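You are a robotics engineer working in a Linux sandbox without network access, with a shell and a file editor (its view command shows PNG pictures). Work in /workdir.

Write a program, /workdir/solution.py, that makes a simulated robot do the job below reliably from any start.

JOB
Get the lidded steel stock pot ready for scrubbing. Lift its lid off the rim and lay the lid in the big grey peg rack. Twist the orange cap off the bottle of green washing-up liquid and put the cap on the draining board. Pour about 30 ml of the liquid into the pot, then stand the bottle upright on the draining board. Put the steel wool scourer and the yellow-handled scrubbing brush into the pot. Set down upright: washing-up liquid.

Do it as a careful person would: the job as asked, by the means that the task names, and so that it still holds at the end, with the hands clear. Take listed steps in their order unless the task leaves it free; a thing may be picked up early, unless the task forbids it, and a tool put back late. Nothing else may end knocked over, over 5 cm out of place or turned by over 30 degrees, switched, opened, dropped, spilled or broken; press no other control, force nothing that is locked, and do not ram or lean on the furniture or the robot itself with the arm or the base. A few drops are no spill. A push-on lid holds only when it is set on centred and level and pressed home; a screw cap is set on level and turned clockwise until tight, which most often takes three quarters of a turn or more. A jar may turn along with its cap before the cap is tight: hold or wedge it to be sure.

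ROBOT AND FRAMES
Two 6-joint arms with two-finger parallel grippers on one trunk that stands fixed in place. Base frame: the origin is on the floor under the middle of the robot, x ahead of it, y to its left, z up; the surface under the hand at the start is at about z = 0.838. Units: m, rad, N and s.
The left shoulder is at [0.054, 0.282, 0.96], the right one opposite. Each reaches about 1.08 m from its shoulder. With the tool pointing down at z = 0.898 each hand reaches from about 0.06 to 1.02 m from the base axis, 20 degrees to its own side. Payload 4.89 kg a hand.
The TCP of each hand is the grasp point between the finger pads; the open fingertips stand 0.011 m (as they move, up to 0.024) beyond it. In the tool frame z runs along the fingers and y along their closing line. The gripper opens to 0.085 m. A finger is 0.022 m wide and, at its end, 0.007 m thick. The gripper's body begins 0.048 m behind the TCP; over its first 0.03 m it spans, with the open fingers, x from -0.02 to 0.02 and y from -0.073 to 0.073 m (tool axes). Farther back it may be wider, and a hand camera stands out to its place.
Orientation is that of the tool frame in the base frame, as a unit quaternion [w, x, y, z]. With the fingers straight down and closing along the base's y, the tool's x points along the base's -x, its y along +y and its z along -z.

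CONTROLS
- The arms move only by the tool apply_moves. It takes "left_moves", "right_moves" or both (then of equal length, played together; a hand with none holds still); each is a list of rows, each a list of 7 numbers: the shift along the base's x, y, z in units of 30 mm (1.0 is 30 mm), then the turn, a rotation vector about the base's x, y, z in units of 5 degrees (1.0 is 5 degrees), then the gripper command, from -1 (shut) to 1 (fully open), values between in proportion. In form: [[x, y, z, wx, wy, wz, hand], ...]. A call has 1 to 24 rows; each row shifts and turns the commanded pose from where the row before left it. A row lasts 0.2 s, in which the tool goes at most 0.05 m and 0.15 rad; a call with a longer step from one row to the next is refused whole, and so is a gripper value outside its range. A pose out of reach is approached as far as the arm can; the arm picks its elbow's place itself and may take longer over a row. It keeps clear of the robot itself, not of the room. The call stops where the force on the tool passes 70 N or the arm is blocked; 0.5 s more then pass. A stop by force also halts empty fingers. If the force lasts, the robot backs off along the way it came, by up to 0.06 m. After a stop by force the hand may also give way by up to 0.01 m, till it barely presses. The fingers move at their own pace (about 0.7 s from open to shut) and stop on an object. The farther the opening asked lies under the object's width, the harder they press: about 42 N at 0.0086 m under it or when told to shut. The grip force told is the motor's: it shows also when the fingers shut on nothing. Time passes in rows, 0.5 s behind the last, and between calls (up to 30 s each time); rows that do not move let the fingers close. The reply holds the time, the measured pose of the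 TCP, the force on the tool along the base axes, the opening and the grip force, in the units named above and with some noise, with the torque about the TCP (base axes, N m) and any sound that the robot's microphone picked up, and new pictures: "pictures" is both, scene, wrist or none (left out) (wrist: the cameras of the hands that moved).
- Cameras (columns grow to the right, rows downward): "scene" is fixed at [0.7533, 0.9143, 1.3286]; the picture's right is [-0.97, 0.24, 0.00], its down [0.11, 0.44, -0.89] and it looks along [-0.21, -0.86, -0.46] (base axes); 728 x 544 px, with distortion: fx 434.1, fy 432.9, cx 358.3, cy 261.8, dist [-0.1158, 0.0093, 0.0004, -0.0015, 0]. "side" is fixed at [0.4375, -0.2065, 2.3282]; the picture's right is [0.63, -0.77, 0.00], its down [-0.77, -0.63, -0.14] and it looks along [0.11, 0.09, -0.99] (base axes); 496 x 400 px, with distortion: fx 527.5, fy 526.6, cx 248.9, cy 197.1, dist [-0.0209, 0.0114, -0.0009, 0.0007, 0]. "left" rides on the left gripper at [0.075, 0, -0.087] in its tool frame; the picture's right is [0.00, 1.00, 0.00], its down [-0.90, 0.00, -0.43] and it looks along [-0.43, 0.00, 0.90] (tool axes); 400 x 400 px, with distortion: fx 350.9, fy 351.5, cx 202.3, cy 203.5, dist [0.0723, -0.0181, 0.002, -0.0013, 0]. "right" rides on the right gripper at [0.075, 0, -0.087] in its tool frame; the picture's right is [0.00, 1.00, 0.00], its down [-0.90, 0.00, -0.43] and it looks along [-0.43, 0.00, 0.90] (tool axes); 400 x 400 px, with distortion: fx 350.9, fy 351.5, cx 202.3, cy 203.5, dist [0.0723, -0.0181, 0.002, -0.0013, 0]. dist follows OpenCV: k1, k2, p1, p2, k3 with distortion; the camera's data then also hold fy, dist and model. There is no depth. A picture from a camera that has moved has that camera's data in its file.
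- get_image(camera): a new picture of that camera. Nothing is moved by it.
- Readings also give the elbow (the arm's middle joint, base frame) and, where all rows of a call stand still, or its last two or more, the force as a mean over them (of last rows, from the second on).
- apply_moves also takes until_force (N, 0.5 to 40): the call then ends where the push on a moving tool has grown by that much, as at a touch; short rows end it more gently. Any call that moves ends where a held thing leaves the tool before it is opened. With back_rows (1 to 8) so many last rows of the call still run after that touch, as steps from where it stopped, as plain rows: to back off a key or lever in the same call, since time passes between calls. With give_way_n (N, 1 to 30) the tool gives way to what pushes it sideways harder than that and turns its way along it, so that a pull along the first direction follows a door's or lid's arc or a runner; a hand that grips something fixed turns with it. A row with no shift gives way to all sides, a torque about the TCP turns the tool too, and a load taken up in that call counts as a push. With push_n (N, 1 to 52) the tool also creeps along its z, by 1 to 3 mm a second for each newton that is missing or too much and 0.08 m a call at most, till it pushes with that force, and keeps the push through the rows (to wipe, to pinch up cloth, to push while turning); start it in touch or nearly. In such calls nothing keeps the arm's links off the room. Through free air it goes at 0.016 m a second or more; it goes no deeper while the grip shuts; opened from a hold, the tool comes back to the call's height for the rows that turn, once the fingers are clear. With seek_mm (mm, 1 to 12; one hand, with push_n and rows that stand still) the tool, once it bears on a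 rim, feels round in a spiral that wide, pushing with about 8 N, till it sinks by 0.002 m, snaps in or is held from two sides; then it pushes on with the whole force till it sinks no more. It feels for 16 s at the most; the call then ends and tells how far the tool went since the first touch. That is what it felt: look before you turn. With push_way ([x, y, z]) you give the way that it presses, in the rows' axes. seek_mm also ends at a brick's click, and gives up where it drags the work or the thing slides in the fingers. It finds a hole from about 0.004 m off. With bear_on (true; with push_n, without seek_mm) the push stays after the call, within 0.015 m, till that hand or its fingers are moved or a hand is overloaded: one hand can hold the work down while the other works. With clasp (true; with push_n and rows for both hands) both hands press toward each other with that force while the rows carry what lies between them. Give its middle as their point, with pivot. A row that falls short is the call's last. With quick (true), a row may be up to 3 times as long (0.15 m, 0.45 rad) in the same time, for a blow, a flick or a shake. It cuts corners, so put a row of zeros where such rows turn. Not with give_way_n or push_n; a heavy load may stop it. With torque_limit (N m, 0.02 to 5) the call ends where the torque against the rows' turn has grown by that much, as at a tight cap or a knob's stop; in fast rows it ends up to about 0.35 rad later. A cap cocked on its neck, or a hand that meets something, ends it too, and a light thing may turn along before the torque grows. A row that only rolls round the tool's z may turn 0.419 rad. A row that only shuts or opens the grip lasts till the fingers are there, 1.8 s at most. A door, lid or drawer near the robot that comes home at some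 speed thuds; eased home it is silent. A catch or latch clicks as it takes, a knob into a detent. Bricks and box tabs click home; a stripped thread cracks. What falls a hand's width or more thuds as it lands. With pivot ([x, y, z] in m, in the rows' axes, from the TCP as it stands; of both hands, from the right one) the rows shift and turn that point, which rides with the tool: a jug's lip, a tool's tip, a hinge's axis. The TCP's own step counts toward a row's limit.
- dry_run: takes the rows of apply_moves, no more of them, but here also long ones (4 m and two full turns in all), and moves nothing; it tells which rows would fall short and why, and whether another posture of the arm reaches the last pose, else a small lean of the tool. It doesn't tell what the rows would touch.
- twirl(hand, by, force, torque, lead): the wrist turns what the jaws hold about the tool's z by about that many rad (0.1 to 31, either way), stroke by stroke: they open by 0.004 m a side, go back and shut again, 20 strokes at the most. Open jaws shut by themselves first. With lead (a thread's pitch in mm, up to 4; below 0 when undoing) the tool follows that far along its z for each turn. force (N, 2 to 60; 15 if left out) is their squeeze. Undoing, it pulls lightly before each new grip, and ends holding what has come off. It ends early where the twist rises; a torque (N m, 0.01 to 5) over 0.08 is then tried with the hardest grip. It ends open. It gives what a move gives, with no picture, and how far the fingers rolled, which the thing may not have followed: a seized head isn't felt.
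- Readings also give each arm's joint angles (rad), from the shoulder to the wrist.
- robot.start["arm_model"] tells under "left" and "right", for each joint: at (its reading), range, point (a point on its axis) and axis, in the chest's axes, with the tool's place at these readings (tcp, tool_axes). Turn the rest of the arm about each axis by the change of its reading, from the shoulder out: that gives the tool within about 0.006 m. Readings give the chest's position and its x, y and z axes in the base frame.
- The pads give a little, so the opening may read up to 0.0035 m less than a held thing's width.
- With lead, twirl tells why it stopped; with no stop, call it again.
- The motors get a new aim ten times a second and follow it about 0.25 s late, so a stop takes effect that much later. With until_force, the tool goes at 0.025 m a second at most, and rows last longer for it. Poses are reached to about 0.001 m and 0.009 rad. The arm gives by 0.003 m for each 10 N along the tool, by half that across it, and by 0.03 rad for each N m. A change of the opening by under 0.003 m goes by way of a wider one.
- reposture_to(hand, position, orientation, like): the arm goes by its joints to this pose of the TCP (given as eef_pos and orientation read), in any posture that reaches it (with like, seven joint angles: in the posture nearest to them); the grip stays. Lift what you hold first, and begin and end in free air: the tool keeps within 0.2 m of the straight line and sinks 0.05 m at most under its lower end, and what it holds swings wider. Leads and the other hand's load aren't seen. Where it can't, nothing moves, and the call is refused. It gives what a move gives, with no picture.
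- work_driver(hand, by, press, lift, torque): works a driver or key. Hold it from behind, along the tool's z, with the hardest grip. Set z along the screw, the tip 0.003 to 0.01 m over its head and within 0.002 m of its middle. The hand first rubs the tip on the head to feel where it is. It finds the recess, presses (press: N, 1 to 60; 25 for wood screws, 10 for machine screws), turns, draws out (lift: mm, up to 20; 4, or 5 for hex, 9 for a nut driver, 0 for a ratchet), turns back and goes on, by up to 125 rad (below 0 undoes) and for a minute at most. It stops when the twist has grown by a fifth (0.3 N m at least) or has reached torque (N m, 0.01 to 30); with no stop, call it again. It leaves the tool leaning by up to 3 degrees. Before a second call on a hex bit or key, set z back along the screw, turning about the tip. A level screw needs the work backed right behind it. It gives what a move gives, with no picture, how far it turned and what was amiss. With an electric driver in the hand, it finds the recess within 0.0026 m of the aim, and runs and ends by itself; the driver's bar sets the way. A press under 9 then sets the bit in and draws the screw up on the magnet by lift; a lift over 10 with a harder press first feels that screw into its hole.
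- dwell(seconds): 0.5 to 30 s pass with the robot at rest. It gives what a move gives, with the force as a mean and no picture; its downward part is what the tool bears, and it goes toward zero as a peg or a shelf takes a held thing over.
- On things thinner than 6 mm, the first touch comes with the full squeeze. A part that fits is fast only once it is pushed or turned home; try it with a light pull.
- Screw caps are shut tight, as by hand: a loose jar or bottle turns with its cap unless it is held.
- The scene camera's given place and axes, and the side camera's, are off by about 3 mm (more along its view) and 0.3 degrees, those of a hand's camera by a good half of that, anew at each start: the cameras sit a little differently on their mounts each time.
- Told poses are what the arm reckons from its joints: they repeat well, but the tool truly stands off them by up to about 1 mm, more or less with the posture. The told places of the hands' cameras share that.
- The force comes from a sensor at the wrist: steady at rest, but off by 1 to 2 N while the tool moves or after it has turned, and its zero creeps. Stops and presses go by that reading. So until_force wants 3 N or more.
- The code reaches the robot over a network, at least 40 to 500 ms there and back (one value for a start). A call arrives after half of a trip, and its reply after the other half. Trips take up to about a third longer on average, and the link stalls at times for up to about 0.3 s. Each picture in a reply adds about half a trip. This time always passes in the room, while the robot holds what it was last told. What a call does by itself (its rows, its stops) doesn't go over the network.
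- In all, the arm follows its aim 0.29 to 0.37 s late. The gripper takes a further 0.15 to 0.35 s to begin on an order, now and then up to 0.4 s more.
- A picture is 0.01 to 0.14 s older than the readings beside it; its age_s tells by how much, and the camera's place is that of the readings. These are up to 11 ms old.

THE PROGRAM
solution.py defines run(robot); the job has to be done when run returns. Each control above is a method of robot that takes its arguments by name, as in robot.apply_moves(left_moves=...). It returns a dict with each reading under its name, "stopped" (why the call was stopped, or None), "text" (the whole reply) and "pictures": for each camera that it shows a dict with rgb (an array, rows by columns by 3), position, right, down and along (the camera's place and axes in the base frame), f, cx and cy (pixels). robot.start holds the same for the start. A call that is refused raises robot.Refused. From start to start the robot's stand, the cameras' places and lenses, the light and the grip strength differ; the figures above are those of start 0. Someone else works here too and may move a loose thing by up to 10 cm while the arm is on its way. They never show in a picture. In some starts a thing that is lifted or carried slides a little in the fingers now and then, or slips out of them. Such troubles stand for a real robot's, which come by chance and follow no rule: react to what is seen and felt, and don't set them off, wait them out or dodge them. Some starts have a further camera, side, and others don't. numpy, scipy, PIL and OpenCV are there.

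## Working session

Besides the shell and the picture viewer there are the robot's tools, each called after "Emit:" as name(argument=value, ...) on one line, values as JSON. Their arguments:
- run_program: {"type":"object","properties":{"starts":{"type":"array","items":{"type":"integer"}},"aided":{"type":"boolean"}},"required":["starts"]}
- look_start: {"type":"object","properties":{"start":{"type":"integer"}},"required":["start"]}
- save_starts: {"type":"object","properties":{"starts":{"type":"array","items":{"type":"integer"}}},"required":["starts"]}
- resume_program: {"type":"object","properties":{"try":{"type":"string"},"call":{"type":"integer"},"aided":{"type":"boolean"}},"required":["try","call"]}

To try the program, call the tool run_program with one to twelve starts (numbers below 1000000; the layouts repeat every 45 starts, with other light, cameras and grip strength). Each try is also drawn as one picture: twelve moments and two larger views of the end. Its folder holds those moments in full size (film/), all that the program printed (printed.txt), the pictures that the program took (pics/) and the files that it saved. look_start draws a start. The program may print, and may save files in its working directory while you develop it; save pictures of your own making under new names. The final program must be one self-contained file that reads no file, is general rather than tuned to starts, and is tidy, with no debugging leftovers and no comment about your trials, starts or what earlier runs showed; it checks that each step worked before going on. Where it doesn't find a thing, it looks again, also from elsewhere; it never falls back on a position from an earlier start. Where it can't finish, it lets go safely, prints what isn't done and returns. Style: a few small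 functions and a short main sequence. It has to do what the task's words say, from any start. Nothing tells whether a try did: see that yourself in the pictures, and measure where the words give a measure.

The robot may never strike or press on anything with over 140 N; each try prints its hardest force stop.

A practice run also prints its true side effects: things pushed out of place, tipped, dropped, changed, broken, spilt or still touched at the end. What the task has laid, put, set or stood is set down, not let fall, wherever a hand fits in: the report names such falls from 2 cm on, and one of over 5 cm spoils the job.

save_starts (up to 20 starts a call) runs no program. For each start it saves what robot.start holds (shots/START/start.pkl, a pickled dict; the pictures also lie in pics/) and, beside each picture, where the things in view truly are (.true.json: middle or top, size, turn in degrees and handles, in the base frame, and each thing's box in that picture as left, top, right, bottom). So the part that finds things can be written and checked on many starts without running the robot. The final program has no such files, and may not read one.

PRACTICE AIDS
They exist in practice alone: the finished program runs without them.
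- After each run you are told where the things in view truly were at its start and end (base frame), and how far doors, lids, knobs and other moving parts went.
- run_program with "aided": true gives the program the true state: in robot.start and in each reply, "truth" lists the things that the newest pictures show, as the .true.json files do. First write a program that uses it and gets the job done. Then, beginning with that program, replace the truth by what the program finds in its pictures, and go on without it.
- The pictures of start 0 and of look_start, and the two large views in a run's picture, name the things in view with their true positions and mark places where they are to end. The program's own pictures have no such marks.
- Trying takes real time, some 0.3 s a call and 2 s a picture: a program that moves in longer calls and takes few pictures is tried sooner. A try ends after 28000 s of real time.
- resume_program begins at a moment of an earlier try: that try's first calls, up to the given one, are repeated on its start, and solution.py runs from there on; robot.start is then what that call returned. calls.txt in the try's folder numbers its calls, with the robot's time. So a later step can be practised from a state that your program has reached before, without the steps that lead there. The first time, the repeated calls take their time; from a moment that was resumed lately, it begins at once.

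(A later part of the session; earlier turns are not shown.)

```bash
cd /workdir && sed -n 421,900p solution.py
```

```text
        self.robot = robot
        self.left = Arm(robot, "left", Pose([0.5, 0.34, 1.22], turn("y", 10) @ DOWN))
        self.right = Arm(robot, "right", Pose([0.32, -0.33, 1.2], DOWN))
        self.rack = self.pot = self.bottle = self.first_level = None
        self.poured = 0.0

    def spot(self, place, z, axes=np.eye(3)):
        return Pose(self.rack.place([*place, 0]), axes).at_height(z)


def locate(arm, thing, near, reach, lookout):
    """Look for a thing from the lookout and, if need be, from around it."""
    for shift in ([0, 0, 0], [-0.08, 0, 0.02], [0.06, 0.05, 0.02], [-0.03, -0.05, 0.04]):
        arm.travel(lookout + shift)
        found = thing.find(arm.look(), near, reach)
        if found:
            return found
    raise Trouble(f"the {thing.name} is not to be seen")


def close_in(arm, thing, pose, hover):
    """Hover by a thing until it is seen where it is expected; it may have been moved meanwhile."""
    for _ in range(4):
        arm.move(hover(pose))
        seen = thing.find(arm.look(), pose, 0.12)
        if seen and apart(seen, pose) < 0.015:
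            return seen
        pose = seen or pose
    raise Trouble(f"the {thing.name} is not where it was")


def above(height, axes):
    return lambda pose: Pose(pose.at + [0, 0, height], axes)


def find_pot(job):
    near = job.pot or job.spot(SINK, POT_RIM_Z)
    job.pot = locate(job.left, POT, near, 0.14, above(0.25, PEERING)(near))
    if apart(job.pot, near) > 0.03:
        job.pot = close_in(job.left, POT, job.pot, above(0.25, PEERING))


def confirm_pot(job):
    """With a full hand before the hand's camera, the fixed camera tells whether the pot has stayed."""
    rim = POT_RIM.find(View(job.robot.get_image(camera="scene")["pictures"]["scene"]), job.pot, 0.12)
    if rim and apart(rim, job.pot) > 0.025:
        raise Trouble("the pot has been moved")


def is_in_pot(job, thing, height):
    floor = job.pot.back(POT_DEPTH - height)
    return apart(locate(job.left, thing, floor, 0.08, above(0.25, PEERING)(job.pot)), floor) < 0.09


# ---------------------------------------------------------------- the rack and the lid

def find_rack(job):
    job.left.move(job.left.home)
    lookout = Pose([0.45, -0.12, 1.33], turn("y", 10) @ DOWN)
    job.rack = locate(job.right, RACK, Pose([0.62, -0.25, RACK_RIM_Z]), 0.2, lookout)
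    job.right.move(job.right.home)


def lay_lid(job):
    left, goal = job.left, job.spot(LID_PLACE, PEGS_Z + KNOB_HEIGHT + 0.006, DOWN)
    lid = locate(left, LID, job.spot(SINK, POT_RIM_Z + KNOB_HEIGHT), 0.16, left.home)
    lid = close_in(left, LID, lid, above(0.21, PEERING))
    knob = close_in(left, KNOB, lid, above(0.055, DOWN))
    left.touch(above(-0.02, DOWN)(knob))
    left.move(left.pose + [0, 0, 0.017])
    left.grasp("lid", 0.041)
    left.move(left.pose + [0, 0, 0.04], pace=0.015)
    left.move(left.pose.at_height(1.1), job.spot((-0.15, 0.45), CARRY_Z, DOWN),
              (goal + [-0.13, 0.02, 0]).at_height(CARRY_Z), goal + [-0.06, 0.005, 0.135], goal + [0, 0, 0.045])
    left.touch(goal)
    for _ in range(4):      # a lid that hangs askew levels out as it is pressed down
        height = left.pose.at[2]
        left.feel(left.pose + [0, 0, -0.03], 10)
        if left.pose.at[2] > height - 0.002:
            break
    left.release(back=0.05)
    left.move(goal + [-0.08, 0.01, 0.15])


def lid_is_in_rack(job):
    place = job.spot(LID_PLACE, PEGS_Z + KNOB_HEIGHT)
    return apart(locate(job.left, LID, place, 0.1, above(0.18, DOWN)(place + [-0.12, 0.01, 0])), place) < 0.05


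# ---------------------------------------------------------------- the bottle

DOSE_ML = 30
READY_TILT, POURING_TILT = 70, 98   # degrees: the liquid stays below the neck, and runs freely
FLOW_ML_PER_S = 26
TIPPING_S = 1.08                    # the part of a tip down and back in which nothing runs
BOTTLE_GRIP = Pose([0, 0.002, 0.082], SIDEWAYS)


def beside(bottle):
    return Pose(bottle.at + [0, 0.15, 0.145], SIDEWAYS)


def liquid_level(view, bottle):
    """The height in the bottle at which its near wall turns from dark to light."""
    heights = np.arange(0.03, 0.15, 0.0001)
    wall = bottle.place([[[x, 0.04, z] for x in np.linspace(-0.012, 0.012, 13)] for z in heights])
    rise = ndimage.gaussian_filter1d(np.median(view.sample("shade", wall), axis=1), 8, order=1)
    return heights[np.nan_to_num(rise).argmax()]


def inspect_bottle(job):
    """Find the bottle standing upright on the board, and read how much has left it."""
    near = job.bottle or job.spot(FREE_BOARD, BOARD_Z)
    job.bottle = close_in(job.left, BOTTLE, locate(job.left, BOTTLE, near, (0.2, 0.06), beside(near)), beside)
    level = liquid_level(job.left.look(), job.bottle)
    job.first_level = job.first_level or level
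    job.poured = (job.first_level - level) * ML_PER_METRE


def take_bottle(job):
    """Grip the bottle. It is to stand in the middle of the free board, where both hands have room."""
    inspect_bottle(job)
    job.left.move(job.bottle @ BOTTLE_GRIP + [0, 0.07, 0])
    job.left.reach(job.bottle @ BOTTLE_GRIP, 4)
    job.left.grasp("bottle", 0.054, job.spot(FREE_BOARD, BOARD_Z) @ BOTTLE_GRIP)


def lift_bottle(arm):
    gap = arm.reading("finger_gap")
    arm.move(arm.pose + [0, 0, 0.09], pace=0.015)
    if abs(arm.reading("finger_gap") - gap) > 0.0012:   # it is held at its waist
        raise Trouble("the bottle has slid in the fingers")


def stand_bottle(job):
    job.left.put_down(job.left.load.rest, job.left.pose.at[2])
    job.bottle = job.spot(FREE_BOARD, BOARD_Z)


def leave_bottle(job):
    job.left.release(back=0.08)
    job.left.move(beside(job.bottle))


def unscrew(arm, rest):
    """Twist the cap between the fingers off, and carry it over its place while the wrist unwinds."""
    wrist = arm.reading("joint angles")[-1]
    arm.reply = arm.robot.twirl(hand=arm.side, by=-20, force=30, torque=2.0, lead=-3)
    if "come off" not in arm.reply["text"]:
        raise Trouble("the cap did not come off")
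    arm.grasp("cap", 0.032, rest)
    arm.reach(arm.pose.back(0.045), 10)
    lifted, wound = arm.pose, np.degrees(arm.reading("joint angles")[-1] - wrist)
    across = rest.at_height(lifted.at[2]).at - lifted.at
    arm.move(*[lifted @ Pose(axes=turn("z", -part * wound)) + part * across for part in (1 / 3, 2 / 3, 1)])


def remove_cap(job):
    right, goal, hover = job.right, job.spot(CAP_PLACE, BOARD_Z + 0.022, DOWN), above(0.07, DOWN)
    take_bottle(job)
    if apart(job.left.pose, job.left.load.rest) > 0.03:
        lift_bottle(job.left)
        stand_bottle(job)
    cap = job.bottle + [0, 0, CAP_HEIGHT]
    right.open(0.05)
    cap = close_in(right, CAP, locate(right, CAP, cap, 0.05, hover(cap)), hover)
    right.reach(above(0.007, DOWN)(cap))
    unscrew(right, goal)
    right.put_down(goal, CRUISE_Z)
    right.release()
    leave_bottle(job)


def cap_is_on_board(job):
    place = job.spot(CAP_PLACE, BOARD_Z + 0.013)
    cap = locate(job.right, CAP, place, 0.2, above(0.11, DOWN)(place))
    job.right.travel(job.right.home)
    return np.all(np.abs(cap.at - job.spot(FREE_BOARD, BOARD_Z).at)[:2] < (0.24, 0.06))


def tip(arm, mouth, ml):
    """Tip the bottle about its mouth and back in one call, so that no delay can lengthen the pour."""
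    duration = TIPPING_S + ml / FLOW_ML_PER_S
    times = np.arange(-0.6, duration + 0.2, 0.2)
    tilts = np.clip(40 * np.minimum(times, duration - times), 0, POURING_TILT - READY_TILT)
    arm.play(np.outer(np.diff(tilts), [0, 0, 0, 0, 1, 0]), pivot=(mouth.at - arm.pose.at).tolist())


def pour(job):
    left = job.left
    find_pot(job)
    take_bottle(job)
    lift_bottle(left)
    confirm_pot(job)
    upright = Pose(job.pot.at, SIDEWAYS).at_height(left.pose.at[2])
    mouth = Pose(job.pot.at + [-0.03, 0.04, 0.24], turn("y", READY_TILT))
    left.move(upright, mouth.back(MOUTH_HEIGHT) @ BOTTLE_GRIP)
    tip(left, mouth, DOSE_ML - job.poured)
    left.move(upright)
    stand_bottle(job)
    leave_bottle(job)


def dose_is_poured(job):
    inspect_bottle(job)
    print(f"The bottle's level shows {job.poured:.0f} ml poured.")
    return job.poured > 0.83 * DOSE_ML


# ---------------------------------------------------------------- the scourer and the brush

SIDE_GRIP = Pose([0, 0, BRUSH_HEIGHT], turn("x", 60) @ DOWN).back(0.005)    # fits under the wall basket
TOP_GRIP = Pose([0, 0, BRUSH_HEIGHT - 0.002], DOWN)
ALONG_COUNTER = turn("z", -90)


def take_fallen_brush(arm, near, reach, lookout, rest):
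    """Grip a brush that lies on its side across its back and bristles. Returns the grip."""
    brush, side = locate(arm, FALLEN_BRUSH, near, reach, lookout), 1
    if brush.yaw > 0:
        brush, side = brush @ Pose(axes=turn("z", 180)), -1
    grip = Pose([0, -0.025 * side, 0.04], near.axes.T @ lookout.axes)
    arm.open(0.065)
    arm.reach((brush @ grip).back(0.08))
    arm.feel(brush @ grip)
    arm.grasp("brush", 0.038, rest @ grip)
    return grip


def take_brush(arm, grip, near, reach, lookout, rest):
    """Grip the brush by its handle, or otherwise if it does not stand on its bristles. Returns the grip."""
    arm.open(0.045)
    try:
        brush = locate(arm, BRUSH, near, reach, lookout)
    except Trouble:
        return take_fallen_brush(arm, near, reach, lookout, rest)
    for distance in (0.125, 0.055):
        brush = close_in(arm, BRUSH, brush, lambda pose: (pose @ grip).back(distance))
    arm.reach(brush @ grip, 4)
    arm.grasp("brush", 0.024, rest @ grip)
    return grip


def stand_brush(arm, place):
    """Set the brush on its bristles from the side grip, guiding it upright if it has rolled in the fingers."""
    goal, foot = place @ SIDE_GRIP, Pose([0, 0, -BRUSH_HEIGHT])
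    handle = arm.pose @ (foot @ SIDE_GRIP).inverse()
    handle = HELD_BRUSH.find(arm.look(), handle, 0.1) or handle
    footed = arm.pose + (place.at - (handle @ foot).at)
    arm.move(footed + [0, 0, 0.025])
    arm.touch(footed, 4)
    arm.open(0.034)
    arm.feel(goal)
    arm.open(0.045)
    arm.reach(goal.back(0.05))


def fetch_brush(job):
    """Only the right hand reaches the brush and only the left the pot, so the brush is set down between them."""
    right, place = job.right, job.spot(BRUSH_PLACE, BOARD_Z, ALONG_COUNTER)
    lookout = job.spot((-0.08, -0.06), 1.17, turn("y", -30) @ ALONG_COUNTER @ DOWN)
    job.left.travel(job.left.home)
    grip = take_brush(right, SIDE_GRIP, job.spot((0, 0), PEGS_Z, ALONG_COUNTER), 0.3, lookout, place)
    goal, lifted = place @ grip, right.pose + [-0.07, 0, 0.045]
    right.move(right.pose + [-0.012, 0, 0.012], lifted, pace=0.012)
    right.move(lifted + [-0.03, 0, 0.07], goal.at_height(lifted.at[2] + 0.07), goal + [0, 0, 0.035], pace=0.03)
    if grip is SIDE_GRIP:
        stand_brush(right, place)
    else:
        right.touch(goal)
        right.release()


def brush_is_fetched(job):
    place = job.spot(BRUSH_PLACE, BOARD_Z, ALONG_COUNTER)
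    brush = locate(job.right, ANY_BRUSH, place, 0.15, (place @ SIDE_GRIP).back(0.09) + [0, 0, 0.04])
    job.right.travel(job.right.home)
    return apart(brush, place) < 0.1


def lower_into_pot(job, hand, opening):
    """Set the load down on the pot's floor; the hand's pose is given from the middle of that floor."""
    left, axis = job.left, job.pot.axes[:, 2]
    goal = job.pot.back(POT_DEPTH) @ hand
    confirm_pot(job)
    left.move(goal + 0.4 * axis, goal + (POT_DEPTH + 0.03) * axis)
    left.touch(goal)
    left.release(opening, back=0.04)
    left.move(left.pose + 0.22 * axis)


def find_scourer(job):
    """Look for the scourer on the draining board, and failing that in the sink."""
    board, sink = job.spot(FREE_BOARD, BOARD_Z + 0.017), job.spot(SINK, POT_RIM_Z - POT_DEPTH + 0.017)
    try:
        return locate(job.left, SCOURER, board, (0.24, 0.07), above(0.28, DOWN)(board + [0.03, 0.02, 0]))
    except Trouble:
        scourer = locate(job.left, WET_SCOURER, sink, 0.22, above(0.42, PEERING)(sink + [0.1, -0.08, 0]))
    if apart(scourer, job.pot) < 0.2:
        raise Trouble("the hand has no room between the scourer and the pot")
    return scourer


def scourer_grip(scourer):
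    """From above, across its width, leaning so that the open fingers keep off the rack."""
    return Pose(scourer.at + [0, -0.002, 0.009], turn("x", -8) @ turn("z", (scourer.yaw + 90) % 180 - 90) @ DOWN)


def put_scourer(job):
    left = job.left
    left.open(WIDE_OPEN)
    find_pot(job)
    scourer = find_scourer(job)
    left.travel(scourer_grip(scourer).back(0.11).at_height(BOARD_Z + 0.15), 1.1)
    for distance in (0.11, 0.05):
        left.reach(scourer_grip(scourer).back(distance))
        scourer = close_in(left, SCOURER, scourer, lambda pose: scourer_grip(pose).back(distance))
    left.reach(scourer_grip(scourer))
    left.grasp("scourer", 0.064)
    lifted = left.pose.back(0.12).at_height(BOARD_Z + 0.15)
    left.move(lifted, lifted + [0, 0.1, 0], pace=0.025)
    lower_into_pot(job, Pose([0.012, -0.042, 0.026], turn("x", -12) @ turn("y", 5) @ DOWN), 0.076)


def put_brush(job):
    left, place = job.left, job.spot(BRUSH_PLACE, BOARD_Z, ALONG_COUNTER)
    find_pot(job)
    grip = take_brush(left, TOP_GRIP, place, 0.15, (place @ TOP_GRIP).back(0.125), place)
    left.move(left.pose.back(0.12), pace=0.02)
    lower_into_pot(job, Pose([0, 0.032, 0.005], turn("y", 5)) @ grip, left.reading("finger_gap") + 0.02)


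# ---------------------------------------------------------------- the job

STEPS = [
    ("find the rack", find_rack, lambda job: job.rack is not None),
    ("lay the lid in the rack", lay_lid, lid_is_in_rack),
    ("twist the cap off and put it on the draining board", remove_cap, cap_is_on_board),
    ("pour the liquid and stand the bottle on the draining board", pour, dose_is_poured),
    ("bring the brush within reach", fetch_brush, brush_is_fetched),
    ("put the scourer into the pot", put_scourer, lambda job: is_in_pot(job, WET_SCOURER, 0.017)),
    ("put the brush into the pot", put_brush, lambda job: is_in_pot(job, ANY_BRUSH, 0)),
]


def attempt(job, action):
    """The action's result; in trouble, None, after both hands have let go and moved clear."""
    with tolerating(job.robot):
        return action(job)
    for arm in (job.right, job.left):
        with tolerating(job.robot):
            arm.withdraw()
    return None


def achieve(job, step, is_done):
    """Try a step a few times, until it is seen to have worked."""
    for _ in range(6):
        attempt(job, step)
        if attempt(job, is_done):
            return True
    return False


def run(robot):
    job = Job(robot)
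    for index, (_, step, is_done) in enumerate(STEPS):
        if not achieve(job, step, is_done):
            print("Not done:", "; ".join(name for name, _, _ in STEPS[index:]))
            return
    print("The pot is ready for scrubbing.")
```

Emit:
run_program(starts=[200,201,202,203,204,205,206,207,208,209,210,211], aided=false)

```text
start 200: the program ran to its end; ended at 406 s after 176 calls; force stops 0; side effects: none; picture: runs/016_start200/film.png
truly, at the start (base frame, m): stock pot lid middle [0.596, 0.363, 0.768], turned -90.0 degrees; grey peg rack top [0.634, -0.266, 0.852], turned -90.0 degrees; washing-up liquid middle [0.63, 0.06, 0.96], turned -90.0 degrees; stock pot middle [0.604, 0.367, 0.65], turned 0.0 degrees; draining board top [0.64, -0.2, 0.84], turned -90.0 degrees; steel wool scourer middle [0.8, 0.06, 0.854], turned 0.0 degrees; scrubbing brush middle [0.76, -0.367, 0.967], turned -90.0 degrees; lid middle [0.63, 0.06, 1.071], turned -90.0 degrees
truly, at the end (base frame, m): stock pot lid middle [0.607, -0.161, 0.955], turned -90.0 degrees; grey peg rack top [0.634, -0.266, 0.852], turned -90.0 degrees; washing-up liquid middle [0.629, 0.057, 0.96], turned -91.0 degrees; stock pot middle [0.604, 0.367, 0.65], turned 0.0 degrees; draining board top [0.64, -0.2, 0.84], turned -90.0 degrees; steel wool scourer middle [0.621, 0.301, 0.573], turned -6.0 degrees; stock pot top [0.609, 0.369, 0.559], turned 0.0 degrees; scrubbing brush middle [0.612, 0.4, 0.602], turned -2.0 degrees; lid middle [0.488, 0.058, 0.853], turned 90.0 degrees; swing spout middle [0.927, 0.458, 1.15], turned to 0.0 degrees (shut 0.0, open 125.0); soap button middle [0.966, 0.456, 1.203], slid to -0.0 (shut 0.0, open 0.012); spout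 tap lever middle [0.978, 0.559, 1.037], turned to 0.0 degrees (shut 0.0, open 100.0); cold tap lever middle [0.967, 0.567, 0.91], turned to 100.0 degrees (shut 0.0, open 100.0)
truly, parts that move: swing spout turns from 0 (shut) to 125 (open) degrees: 0 at the start, 0 to 0 on the way, 0 at the end; soap button slides from 0 (shut) to 12 (open) mm: -0 at the start, -0 to -0 on the way, -0 at the end; spout tap lever turns from 0 (shut) to 100 (open) degrees: 0 at the start, 0 to 0 on the way, 0 at the end; cold tap lever turns from 0 (shut) to 100 (open) degrees: 100 at the start, 100 to 100 on the way, 100 at the end; sink lamp switch turns from -5 (shut) to 5 (open) degrees: 5 at the start, 5 to 5 on the way, 5 at the end
The bottle's level shows 30 ml poured.
The pot is ready for scrubbing.

start 201: the program ran to its end; ended at 339 s after 176 calls; force stops 0; side effects: none; picture: runs/016_start201/film.png
truly, at the start (base frame, m): stock pot lid middle [0.596, 0.313, 0.768], turned -90.0 degrees; grey peg rack top [0.634, -0.316, 0.852], turned -90.0 degrees; washing-up liquid middle [0.63, 0.01, 0.96], turned -90.0 degrees; stock pot middle [0.604, 0.317, 0.65], turned 0.0 degrees; draining board top [0.64, -0.25, 0.84], turned -90.0 degrees; steel wool scourer middle [0.8, 0.01, 0.854], turned 0.0 degrees; scrubbing brush middle [0.76, -0.417, 0.967], turned -90.0 degrees; lid middle [0.63, 0.01, 1.071], turned -90.0 degrees
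truly, at the end (base frame, m): stock pot lid middle [0.611, -0.219, 0.955], turned -90.0 degrees; grey peg rack top [0.634, -0.317, 0.852], turned -90.0 degrees; washing-up liquid middle [0.633, -0.001, 0.96], turned -93.0 degrees; stock pot middle [0.604, 0.317, 0.65], turned 0.0 degrees; draining board top [0.64, -0.25, 0.84], turned -90.0 degrees; steel wool scourer middle [0.622, 0.27, 0.573], turned -6.0 degrees; stock pot top [0.609, 0.32, 0.559], turned 0.0 degrees; scrubbing brush middle [0.612, 0.354, 0.602], turned -5.0 degrees; lid middle [0.492, 0.002, 0.853], turned 78.0 degrees; swing spout middle [0.927, 0.408, 1.15], turned to 0.0 degrees (shut 0.0, open 125.0); spout tap lever middle [0.978, 0.509, 1.037], turned to 0.0 degrees (shut 0.0, open 100.0); soap button middle [0.966, 0.406, 1.203], slid to -0.0 (shut 0.0, open 0.012); cold tap lever middle [0.967, 0.517, 0.91], turned to 100.0 degrees (shut 0.0, open 100.0)
truly, parts that move: swing spout turns from 0 (shut) to 125 (open) degrees: 0 at the start, 0 to 0 on the way, 0 at the end; soap button slides from 0 (shut) to 12 (open) mm: -0 at the start, -0 to -0 on the way, -0 at the end; spout tap lever turns from 0 (shut) to 100 (open) degrees: 0 at the start, 0 to 0 on the way, 0 at the end; cold tap lever turns from 0 (shut) to 100 (open) degrees: 100 at the start, 100 to 100 on the way, 100 at the end; sink lamp switch turns from -5 (shut) to 5 (open) degrees: 5 at the start, 5 to 5 on the way, 5 at the end
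The bottle's level shows 29 ml poured.
The pot is ready for scrubbing.

start 202: the program ran to its end; ended at 422 s after 223 calls; force stops 0; side effects: none; picture: runs/016_start202/film.png
truly, at the start (base frame, m): stock pot lid middle [0.596, 0.413, 0.768], turned -90.0 degrees; grey peg rack top [0.634, -0.216, 0.852], turned -90.0 degrees; washing-up liquid middle [0.63, 0.11, 0.96], turned -90.0 degrees; stock pot middle [0.604, 0.417, 0.65], turned 0.0 degrees; draining board top [0.64, -0.15, 0.84], turned -90.0 degrees; steel wool scourer middle [0.8, 0.11, 0.854], turned 0.0 degrees; scrubbing brush middle [0.76, -0.317, 0.967], turned -90.0 degrees; lid middle [0.63, 0.11, 1.071], turned -90.0 degrees
truly, at the end (base frame, m): stock pot lid middle [0.613, -0.11, 0.955], turned -91.0 degrees; washing-up liquid middle [0.639, 0.109, 0.96], turned -89.0 degrees; stock pot middle [0.604, 0.416, 0.65], turned 0.0 degrees; draining board top [0.64, -0.15, 0.84], turned -90.0 degrees; steel wool scourer middle [0.529, 0.414, 0.569], turned -81.0 degrees; stock pot top [0.609, 0.419, 0.559], turned 0.0 degrees; scrubbing brush middle [0.621, 0.454, 0.614], turned 0.0 degrees; lid middle [0.494, 0.106, 0.853], turned 93.0 degrees; swing spout middle [0.927, 0.508, 1.15], turned to 0.0 degrees (shut 0.0, open 125.0); spout tap lever middle [0.978, 0.609, 1.037], turned to 0.0 degrees (shut 0.0, open 100.0); cold tap lever middle [0.967, 0.617, 0.91], turned to 100.0 degrees (shut 0.0, open 100.0); soap button middle [0.966, 0.506, 1.203], slid to -0.0 (shut 0.0, open 0.012); worn yellow sponge middle [0.982, 0.226, 0.862]
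truly, parts that move: swing spout turns from 0 (shut) to 125 (open) degrees: 0 at the start, 0 to 0 on the way, 0 at the end; soap button slides from 0 (shut) to 12 (open) mm: -0 at the start, -0 to -0 on the way, -0 at the end; spout tap lever turns from 0 (shut) to 100 (open) degrees: 0 at the start, 0 to 0 on the way, 0 at the end; cold tap lever turns from 0 (shut) to 100 (open) degrees: 100 at the start, 100 to 100 on the way, 100 at the end; sink lamp switch turns from -5 (shut) to 5 (open) degrees: 5 at the start, 5 to 5 on the way, 5 at the end; soap dispenser lid turns from 0 (shut) to 80 (open) degrees: -0 at the start, -0 to -0 on the way, -0 at the end
The bottle's level shows 34 ml poured.
Trouble: the hand has no room between the scourer and the pot
Trouble: the hand has no room between the scourer and the pot
The pot is ready for scrubbing.

start 203: the program ran to its end; ended at 719 s after 368 calls; force stops 0; side effects: none; picture: runs/016_start203/film.png
truly, at the start (base frame, m): stock pot lid middle [0.596, 0.363, 0.768], turned -90.0 degrees; grey peg rack top [0.634, -0.266, 0.852], turned -90.0 degrees; washing-up liquid middle [0.63, 0.06, 0.96], turned -90.0 degrees; stock pot middle [0.604, 0.367, 0.65], turned 0.0 degrees; draining board top [0.64, -0.2, 0.84], turned -90.0 degrees; steel wool scourer middle [0.8, 0.06, 0.854], turned 0.0 degrees; scrubbing brush middle [0.76, -0.367, 0.967], turned -90.0 degrees; lid middle [0.63, 0.06, 1.071], turned -90.0 degrees
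truly, at the end (base frame, m): stock pot lid middle [0.608, -0.156, 0.955], turned -90.0 degrees; grey peg rack top [0.634, -0.266, 0.852], turned -90.0 degrees; washing-up liquid middle [0.626, 0.067, 0.96], turned -88.0 degrees; stock pot middle [0.604, 0.367, 0.65], turned 0.0 degrees; draining board top [0.64, -0.2, 0.84], turned -90.0 degrees; steel wool scourer middle [0.753, 0.028, 0.854], turned 15.0 degrees; stock pot top [0.609, 0.369, 0.559], turned 0.0 degrees; scrubbing brush middle [0.412, 0.08, 0.882], turned -90.0 degrees; swing spout middle [0.927, 0.458, 1.15], turned to 0.0 degrees (shut 0.0, open 125.0)
truly, parts that move: swing spout turns from 0 (shut) to 125 (open) degrees: 0 at the start, 0 to 0 on the way, 0 at the end; soap button slides from 0 (shut) to 12 (open) mm: -0 at the start, -0 to -0 on the way, -0 at the end; spout tap lever turns from 0 (shut) to 100 (open) degrees: 0 at the start, 0 to 0 on the way, 0 at the end; cold tap lever turns from 0 (shut) to 100 (open) degrees: 100 at the start, 100 to 100 on the way, 100 at the end; sink lamp switch turns from -5 (shut) to 5 (open) degrees: 5 at the start, 5 to 5 on the way, 5 at the end; soap dispenser lid turns from 0 (shut) to 80 (open) degrees: -0 at the start, -0 to -0 on the way, -0 at the end
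The bottle's level shows 25 ml poured.
Trouble: the left hand fell short: stopped in row 4 (left hand): the force on the tool changed by as much as was asked; the commanded pose now lies on the row's line, as far along as the tool got
Trouble: the scourer is not to be seen
Trouble: the left hand fell short: stopped in row 4 (left hand): the force on the tool changed by as much as was asked; the commanded pose now lies on the row's line, as far along as the tool got
Trouble: the scourer is not to be seen
Trouble: the left hand fell short: stopped in row 12 (left hand): the force on the tool changed by as much as was asked; the commanded pose now lies on the row's line, as far along as the tool got
Trouble: the scourer is not to be seen
Trouble: the left hand fell short: stopped in row 14 (left hand): the force on the tool changed by as much as was asked; the commanded pose now lies on the row's line, as far along as the tool got
Trouble: the scourer is not to be seen
Trouble: the left hand fell short: stopped in row 12 (left hand): the force on the tool changed by as much as was asked; the commanded pose now lies on the row's line, as far along as the tool got
Trouble: the scourer is not to be seen
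Trouble: the left hand fell short: stopped in row 12 (left hand): the force on the tool changed by as much as was asked; the commanded pose now lies on the row's line, as far along as the tool got
Trouble: the scourer is not to be seen
Not done: put the scourer into the pot; put the brush into the pot

start 204: the program ran to its end; ended at 404 s after 205 calls; force stops 0; side effects: none; picture: runs/016_start204/film.png
truly, at the start (base frame, m): stock pot lid middle [0.596, 0.313, 0.768], turned -90.0 degrees; grey peg rack top [0.634, -0.316, 0.852], turned -90.0 degrees; washing-up liquid middle [0.63, 0.01, 0.96], turned -90.0 degrees; stock pot middle [0.604, 0.317, 0.65], turned 0.0 degrees; draining board top [0.64, -0.25, 0.84], turned -90.0 degrees; steel wool scourer middle [0.8, 0.01, 0.854], turned 0.0 degrees; scrubbing brush middle [0.76, -0.417, 0.967], turned -90.0 degrees; lid middle [0.63, 0.01, 1.071], turned -90.0 degrees
truly, at the end (base frame, m): stock pot lid middle [0.608, -0.216, 0.955], turned -90.0 degrees; grey peg rack top [0.634, -0.316, 0.852], turned -90.0 degrees; washing-up liquid middle [0.632, 0.001, 0.96], turned -92.0 degrees; stock pot middle [0.604, 0.317, 0.65], turned 0.0 degrees; draining board top [0.64, -0.25, 0.84], turned -90.0 degrees; steel wool scourer middle [0.571, 0.263, 0.571], turned -32.0 degrees; stock pot top [0.609, 0.319, 0.559], turned 0.0 degrees; scrubbing brush middle [0.621, 0.35, 0.603], turned 0.0 degrees; lid middle [0.49, 0.003, 0.853], turned 89.0 degrees; swing spout middle [0.927, 0.408, 1.15], turned to 0.0 degrees (shut 0.0, open 125.0); spout tap lever middle [0.978, 0.509, 1.037], turned to 0.0 degrees (shut 0.0, open 100.0); soap button middle [0.966, 0.406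, 1.203], slid to -0.0 (shut 0.0, open 0.012); cold tap lever middle [0.967, 0.517, 0.91], turned to 100.0 degrees (shut 0.0, open 100.0)
truly, parts that move: swing spout turns from 0 (shut) to 125 (open) degrees: 0 at the start, 0 to 0 on the way, 0 at the end; soap button slides from 0 (shut) to 12 (open) mm: -0 at the start, -0 to -0 on the way, -0 at the end; spout tap lever turns from 0 (shut) to 100 (open) degrees: 0 at the start, 0 to 0 on the way, 0 at the end; cold tap lever turns from 0 (shut) to 100 (open) degrees: 100 at the start, 100 to 100 on the way, 100 at the end; sink lamp switch turns from -5 (shut) to 5 (open) degrees: 5 at the start, 5 to 5 on the way, 5 at the end
Trouble: the bottle has slid in the fingers
The bottle's level shows -1 ml poured.
The bottle's level shows 29 ml poured.
The pot is ready for scrubbing.

start 205: the program ran to its end; ended at 772 s after 503 calls; force stops 0; side effects: none; picture: runs/016_start205/film.png
truly, at the start (base frame, m): stock pot lid middle [0.596, 0.413, 0.768], turned -90.0 degrees; grey peg rack top [0.634, -0.216, 0.852], turned -90.0 degrees; washing-up liquid middle [0.63, 0.11, 0.96], turned -90.0 degrees; stock pot middle [0.604, 0.417, 0.65], turned 0.0 degrees; draining board top [0.64, -0.15, 0.84], turned -90.0 degrees; steel wool scourer middle [0.8, 0.11, 0.854], turned 0.0 degrees; scrubbing brush middle [0.76, -0.317, 0.967], turned -90.0 degrees; lid middle [0.63, 0.11, 1.071], turned -90.0 degrees
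truly, at the end (base frame, m): stock pot lid middle [0.614, -0.108, 0.955], turned -90.0 degrees; washing-up liquid middle [0.637, 0.11, 0.96], turned -93.0 degrees; stock pot middle [0.604, 0.417, 0.65], turned 0.0 degrees; draining board top [0.64, -0.15, 0.84], turned -90.0 degrees; steel wool scourer middle [0.588, 0.37, 0.571], turned -123.0 degrees; stock pot top [0.609, 0.419, 0.559], turned 0.0 degrees; scrubbing brush middle [0.604, 0.482, 0.587], turned 10.0 degrees; lid middle [0.495, 0.108, 0.853], turned 102.0 degrees
truly, parts that move: swing spout turns from 0 (shut) to 125 (open) degrees: 0 at the start, 0 to 0 on the way, 0 at the end; soap button slides from 0 (shut) to 12 (open) mm: -0 at the start, -0 to -0 on the way, -0 at the end; spout tap lever turns from 0 (shut) to 100 (open) degrees: 0 at the start, 0 to 0 on the way, 0 at the end; cold tap lever turns from 0 (shut) to 100 (open) degrees: 100 at the start, 100 to 100 on the way, 100 at the end; sink lamp switch turns from -5 (shut) to 5 (open) degrees: 5 at the start, 5 to 5 on the way, 5 at the end; soap dispenser lid turns from 0 (shut) to 80 (open) degrees: -0 at the start, -0 to -0 on the way, -0 at the end
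The bottle's level shows 30 ml poured.
Trouble: the brush is not to be seen
Trouble: the fallen brush is not to be seen
Trouble: the brush is not to be seen
Trouble: the fallen brush is not to be seen
Trouble: the brush is not to be seen
Trouble: the fallen brush is not to be seen
Trouble: the brush is not to be seen
Trouble: the fallen brush is not to be seen
Trouble: the brush is not to be seen
Trouble: the fallen brush is not to be seen
Trouble: the brush is not to be seen
Not done: put the brush into the pot

start 206: the program ran to its end; ended at 400 s after 176 calls; force stops 0; side effects: none; picture: runs/016_start206/film.png
truly, at the start (base frame, m): stock pot lid middle [0.596, 0.363, 0.768], turned -90.0 degrees; grey peg rack top [0.634, -0.266, 0.852], turned -90.0 degrees; washing-up liquid middle [0.63, 0.06, 0.96], turned -90.0 degrees; stock pot middle [0.604, 0.367, 0.65], turned 0.0 degrees; draining board top [0.64, -0.2, 0.84], turned -90.0 degrees; steel wool scourer middle [0.8, 0.06, 0.854], turned 0.0 degrees; scrubbing brush middle [0.76, -0.367, 0.967], turned -90.0 degrees; lid middle [0.63, 0.06, 1.071], turned -90.0 degrees
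truly, at the end (base frame, m): stock pot lid middle [0.612, -0.154, 0.955], turned -89.0 degrees; grey peg rack top [0.634, -0.267, 0.852], turned -90.0 degrees; washing-up liquid middle [0.633, 0.056, 0.96], turned -95.0 degrees; stock pot middle [0.604, 0.367, 0.65], turned 0.0 degrees; draining board top [0.64, -0.2, 0.84], turned -90.0 degrees; steel wool scourer middle [0.585, 0.297, 0.571], turned -12.0 degrees; stock pot top [0.609, 0.369, 0.559], turned 0.0 degrees; scrubbing brush middle [0.585, 0.388, 0.601], turned 16.0 degrees; lid middle [0.491, 0.052, 0.853], turned 89.0 degrees; swing spout middle [0.927, 0.458, 1.15], turned to 0.0 degrees (shut 0.0, open 125.0); spout tap lever middle [0.978, 0.559, 1.037], turned to 0.0 degrees (shut 0.0, open 100.0); soap button middle [0.966, 0.456, 1.203], slid to -0.0 (shut 0.0, open 0.012); cold tap lever middle [0.967, 0.567, 0.91], turned to 100.0 degrees (shut 0.0, open 100.0)
truly, parts that move: swing spout turns from 0 (shut) to 125 (open) degrees: 0 at the start, 0 to 0 on the way, 0 at the end; soap button slides from 0 (shut) to 12 (open) mm: -0 at the start, -0 to -0 on the way, -0 at the end; spout tap lever turns from 0 (shut) to 100 (open) degrees: 0 at the start, 0 to 0 on the way, 0 at the end; cold tap lever turns from 0 (shut) to 100 (open) degrees: 100 at the start, 100 to 100 on the way, 100 at the end; sink lamp switch turns from -5 (shut) to 5 (open) degrees: 5 at the start, 5 to 5 on the way, 5 at the end
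The bottle's level shows 33 ml poured.
The pot is ready for scrubbing.

start 207: the program ran to its end; ended at 347 s after 175 calls; force stops 0; side effects: none; picture: runs/016_start207/film.png
truly, at the start (base frame, m): stock pot lid middle [0.596, 0.413, 0.768], turned -90.0 degrees; grey peg rack top [0.634, -0.216, 0.852], turned -90.0 degrees; washing-up liquid middle [0.63, 0.11, 0.96], turned -90.0 degrees; stock pot middle [0.604, 0.417, 0.65], turned 0.0 degrees; draining board top [0.64, -0.15, 0.84], turned -90.0 degrees; steel wool scourer middle [0.8, 0.11, 0.854], turned 0.0 degrees; scrubbing brush middle [0.76, -0.317, 0.967], turned -90.0 degrees; lid middle [0.63, 0.11, 1.071], turned -90.0 degrees
truly, at the end (base frame, m): stock pot lid middle [0.605, -0.106, 0.955], turned -90.0 degrees; grey peg rack top [0.634, -0.216, 0.852], turned -90.0 degrees; washing-up liquid middle [0.627, 0.114, 0.96], turned -89.0 degrees; stock pot middle [0.604, 0.417, 0.65], turned 0.0 degrees; draining board top [0.64, -0.15, 0.84], turned -90.0 degrees; steel wool scourer middle [0.568, 0.373, 0.571], turned -49.0 degrees; stock pot top [0.609, 0.419, 0.559], turned 0.0 degrees; scrubbing brush middle [0.603, 0.451, 0.602], turned -10.0 degrees; lid middle [0.488, 0.112, 0.853], turned 90.0 degrees; swing spout middle [0.927, 0.508, 1.15], turned to 0.0 degrees (shut 0.0, open 125.0); cold tap lever middle [0.967, 0.617, 0.91], turned to 100.0 degrees (shut 0.0, open 100.0)
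truly, parts that move: swing spout turns from 0 (shut) to 125 (open) degrees: 0 at the start, 0 to 0 on the way, 0 at the end; cold tap lever turns from 0 (shut) to 100 (open) degrees: 100 at the start, 100 to 100 on the way, 100 at the end; sink lamp switch turns from -5 (shut) to 5 (open) degrees: 5 at the start, 5 to 5 on the way, 5 at the end
The bottle's level shows 34 ml poured.
The pot is ready for scrubbing.

start 208: the program ran to its end; ended at 351 s after 176 calls; force stops 0; side effects: none; picture: runs/016_start208/film.png
truly, at the start (base frame, m): stock pot lid middle [0.596, 0.363, 0.768], turned -90.0 degrees; grey peg rack top [0.634, -0.266, 0.852], turned -90.0 degrees; washing-up liquid middle [0.63, 0.06, 0.96], turned -90.0 degrees; stock pot middle [0.604, 0.367, 0.65], turned 0.0 degrees; draining board top [0.64, -0.2, 0.84], turned -90.0 degrees; steel wool scourer middle [0.8, 0.06, 0.854], turned 0.0 degrees; scrubbing brush middle [0.76, -0.367, 0.967], turned -90.0 degrees; lid middle [0.63, 0.06, 1.071], turned -90.0 degrees
truly, at the end (base frame, m): stock pot lid middle [0.608, -0.163, 0.955], turned -90.0 degrees; grey peg rack top [0.634, -0.266, 0.852], turned -90.0 degrees; washing-up liquid middle [0.63, 0.055, 0.96], turned -90.0 degrees; stock pot middle [0.604, 0.367, 0.65], turned 0.0 degrees; draining board top [0.64, -0.2, 0.84], turned -90.0 degrees; steel wool scourer middle [0.56, 0.319, 0.573], turned -30.0 degrees; stock pot top [0.609, 0.369, 0.559], turned 0.0 degrees; scrubbing brush middle [0.622, 0.402, 0.603], turned -3.0 degrees; lid middle [0.485, 0.053, 0.853], turned 91.0 degrees; swing spout middle [0.927, 0.458, 1.15], turned to 0.0 degrees (shut 0.0, open 125.0); spout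 tap lever middle [0.978, 0.559, 1.037], turned to 0.0 degrees (shut 0.0, open 100.0); cold tap lever middle [0.967, 0.567, 0.91], turned to 100.0 degrees (shut 0.0, open 100.0); soap button middle [0.966, 0.456, 1.203], slid to -0.0 (shut 0.0, open 0.012); worn yellow sponge middle [0.982, 0.176, 0.862]
truly, parts that move: swing spout turns from 0 (shut) to 125 (open) degrees: 0 at the start, 0 to 0 on the way, 0 at the end; soap button slides from 0 (shut) to 12 (open) mm: -0 at the start, -0 to -0 on the way, -0 at the end; spout tap lever turns from 0 (shut) to 100 (open) degrees: 0 at the start, 0 to 0 on the way, 0 at the end; cold tap lever turns from 0 (shut) to 100 (open) degrees: 100 at the start, 100 to 100 on the way, 100 at the end; sink lamp switch turns from -5 (shut) to 5 (open) degrees: 5 at the start, 5 to 5 on the way, 5 at the end
The bottle's level shows 31 ml poured.
The pot is ready for scrubbing.

start 209: the program ran to its end; ended at 341 s after 175 calls; force stops 0; side effects: none; picture: runs/016_start209/film.png
truly, at the start (base frame, m): stock pot lid middle [0.596, 0.413, 0.768], turned -90.0 degrees; grey peg rack top [0.634, -0.216, 0.852], turned -90.0 degrees; washing-up liquid middle [0.63, 0.11, 0.96], turned -90.0 degrees; stock pot middle [0.604, 0.417, 0.65], turned 0.0 degrees; draining board top [0.64, -0.15, 0.84], turned -90.0 degrees; steel wool scourer middle [0.8, 0.11, 0.854], turned 0.0 degrees; scrubbing brush middle [0.76, -0.317, 0.967], turned -90.0 degrees; lid middle [0.63, 0.11, 1.071], turned -90.0 degrees
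truly, at the end (base frame, m): stock pot lid middle [0.609, -0.116, 0.955], turned -90.0 degrees; grey peg rack top [0.634, -0.216, 0.852], turned -90.0 degrees; washing-up liquid middle [0.632, 0.101, 0.96], turned -95.0 degrees; stock pot middle [0.604, 0.417, 0.65], turned 0.0 degrees; draining board top [0.64, -0.15, 0.84], turned -90.0 degrees; steel wool scourer middle [0.542, 0.391, 0.571], turned -82.0 degrees; stock pot top [0.609, 0.419, 0.559], turned 0.0 degrees; scrubbing brush middle [0.623, 0.456, 0.603], turned -10.0 degrees; lid middle [0.487, 0.103, 0.853], turned 89.0 degrees; swing spout middle [0.927, 0.508, 1.15], turned to 0.0 degrees (shut 0.0, open 125.0); spout tap lever middle [0.978, 0.609, 1.037], turned to 0.0 degrees (shut 0.0, open 100.0); soap button middle [0.966, 0.506, 1.203], slid to -0.0 (shut 0.0, open 0.012); cold tap lever middle [0.967, 0.617, 0.91], turned to 100.0 degrees (shut 0.0, open 100.0)
truly, parts that move: swing spout turns from 0 (shut) to 125 (open) degrees: 0 at the start, 0 to 0 on the way, 0 at the end; soap button slides from 0 (shut) to 12 (open) mm: -0 at the start, -0 to -0 on the way, -0 at the end; spout tap lever turns from 0 (shut) to 100 (open) degrees: 0 at the start, 0 to 0 on the way, 0 at the end; cold tap lever turns from 0 (shut) to 100 (open) degrees: 100 at the start, 100 to 100 on the way, 100 at the end; sink lamp switch turns from -5 (shut) to 5 (open) degrees: 5 at the start, 5 to 5 on the way, 5 at the end
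The bottle's level shows 34 ml poured.
The pot is ready for scrubbing.

start 210: the program ran to its end; ended at 647 s after 382 calls; force stops 0; side effects: none; picture: runs/016_start210/film.png
truly, at the start (base frame, m): stock pot lid middle [0.596, 0.363, 0.768], turned -90.0 degrees; grey peg rack top [0.634, -0.266, 0.852], turned -90.0 degrees; washing-up liquid middle [0.63, 0.06, 0.96], turned -90.0 degrees; stock pot middle [0.604, 0.367, 0.65], turned 0.0 degrees; draining board top [0.64, -0.2, 0.84], turned -90.0 degrees; steel wool scourer middle [0.8, 0.06, 0.854], turned 0.0 degrees; scrubbing brush middle [0.76, -0.367, 0.967], turned -90.0 degrees; lid middle [0.63, 0.06, 1.071], turned -90.0 degrees
truly, at the end (base frame, m): stock pot lid middle [0.608, -0.155, 0.955], turned -91.0 degrees; grey peg rack top [0.634, -0.266, 0.852], turned -90.0 degrees; washing-up liquid middle [0.629, 0.054, 0.96], turned -95.0 degrees; stock pot middle [0.604, 0.367, 0.65], turned 0.0 degrees; draining board top [0.64, -0.2, 0.84], turned -90.0 degrees; steel wool scourer middle [0.481, 0.24, 0.562], turned 66.0 degrees; stock pot top [0.609, 0.369, 0.559], turned 0.0 degrees; scrubbing brush middle [0.419, 0.076, 0.882], turned -90.0 degrees; swing spout middle [0.927, 0.458, 1.15], turned to 0.0 degrees (shut 0.0, open 125.0)
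truly, parts that move: swing spout turns from 0 (shut) to 125 (open) degrees: 0 at the start, 0 to 0 on the way, 0 at the end; soap button slides from 0 (shut) to 12 (open) mm: -0 at the start, -0 to -0 on the way, -0 at the end; spout tap lever turns from 0 (shut) to 100 (open) degrees: 0 at the start, 0 to 0 on the way, 0 at the end; cold tap lever turns from 0 (shut) to 100 (open) degrees: 100 at the start, 100 to 100 on the way, 100 at the end; sink lamp switch turns from -5 (shut) to 5 (open) degrees: 5 at the start, 5 to 5 on the way, 5 at the end; soap dispenser lid turns from 0 (shut) to 80 (open) degrees: -0 at the start, -0 to -0 on the way, -0 at the end
The bottle's level shows 31 ml poured.
Trouble: the scourer is not in the fingers
Trouble: the scourer is not to be seen
Trouble: the hand has no room between the scourer and the pot
Trouble: the scourer is not to be seen
Trouble: the hand has no room between the scourer and the pot
Trouble: the scourer is not to be seen
Trouble: the hand has no room between the scourer and the pot
Trouble: the scourer is not to be seen
Trouble: the hand has no room between the scourer and the pot
Trouble: the scourer is not to be seen
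Trouble: the hand has no room between the scourer and the pot
Trouble: the scourer is not to be seen
Not done: put the scourer into the pot; put the brush into the pot

start 211: the program ran to its end; ended at 339 s after 176 calls; force stops 0; side effects: none; picture: runs/016_start211/film.png
truly, at the start (base frame, m): stock pot lid middle [0.596, 0.363, 0.768], turned -90.0 degrees; grey peg rack top [0.634, -0.266, 0.852], turned -90.0 degrees; washing-up liquid middle [0.63, 0.06, 0.96], turned -90.0 degrees; stock pot middle [0.604, 0.367, 0.65], turned 0.0 degrees; draining board top [0.64, -0.2, 0.84], turned -90.0 degrees; steel wool scourer middle [0.8, 0.06, 0.854], turned 0.0 degrees; scrubbing brush middle [0.76, -0.367, 0.967], turned -90.0 degrees; lid middle [0.63, 0.06, 1.071], turned -90.0 degrees
truly, at the end (base frame, m): stock pot lid middle [0.605, -0.164, 0.955], turned -90.0 degrees; grey peg rack top [0.634, -0.266, 0.852], turned -90.0 degrees; washing-up liquid middle [0.627, 0.054, 0.96], turned -89.0 degrees; stock pot middle [0.604, 0.367, 0.65], turned 0.0 degrees; draining board top [0.64, -0.2, 0.84], turned -90.0 degrees; steel wool scourer middle [0.555, 0.342, 0.57], turned -16.0 degrees; stock pot top [0.609, 0.369, 0.559], turned 0.0 degrees; scrubbing brush middle [0.608, 0.399, 0.602], turned -3.0 degrees; lid middle [0.486, 0.049, 0.853], turned 91.0 degrees; swing spout middle [0.927, 0.458, 1.15], turned to 0.0 degrees (shut 0.0, open 125.0); spout tap lever middle [0.978, 0.559, 1.037], turned to 0.0 degrees (shut 0.0, open 100.0); cold tap lever middle [0.967, 0.567, 0.91], turned to 100.0 degrees (shut 0.0, open 100.0); soap button middle [0.966, 0.456, 1.203], slid to -0.0 (shut 0.0, open 0.012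)
truly, parts that move: swing spout turns from 0 (shut) to 125 (open) degrees: 0 at the start, 0 to 0 on the way, 0 at the end; soap button slides from 0 (shut) to 12 (open) mm: -0 at the start, -0 to -0 on the way, -0 at the end; spout tap lever turns from 0 (shut) to 100 (open) degrees: 0 at the start, 0 to 0 on the way, 0 at the end; cold tap lever turns from 0 (shut) to 100 (open) degrees: 100 at the start, 100 to 100 on the way, 100 at the end; sink lamp switch turns from -5 (shut) to 5 (open) degrees: 5 at the start, 5 to 5 on the way, 5 at the end
The bottle's level shows 33 ml poured.
The pot is ready for scrubbing.
```

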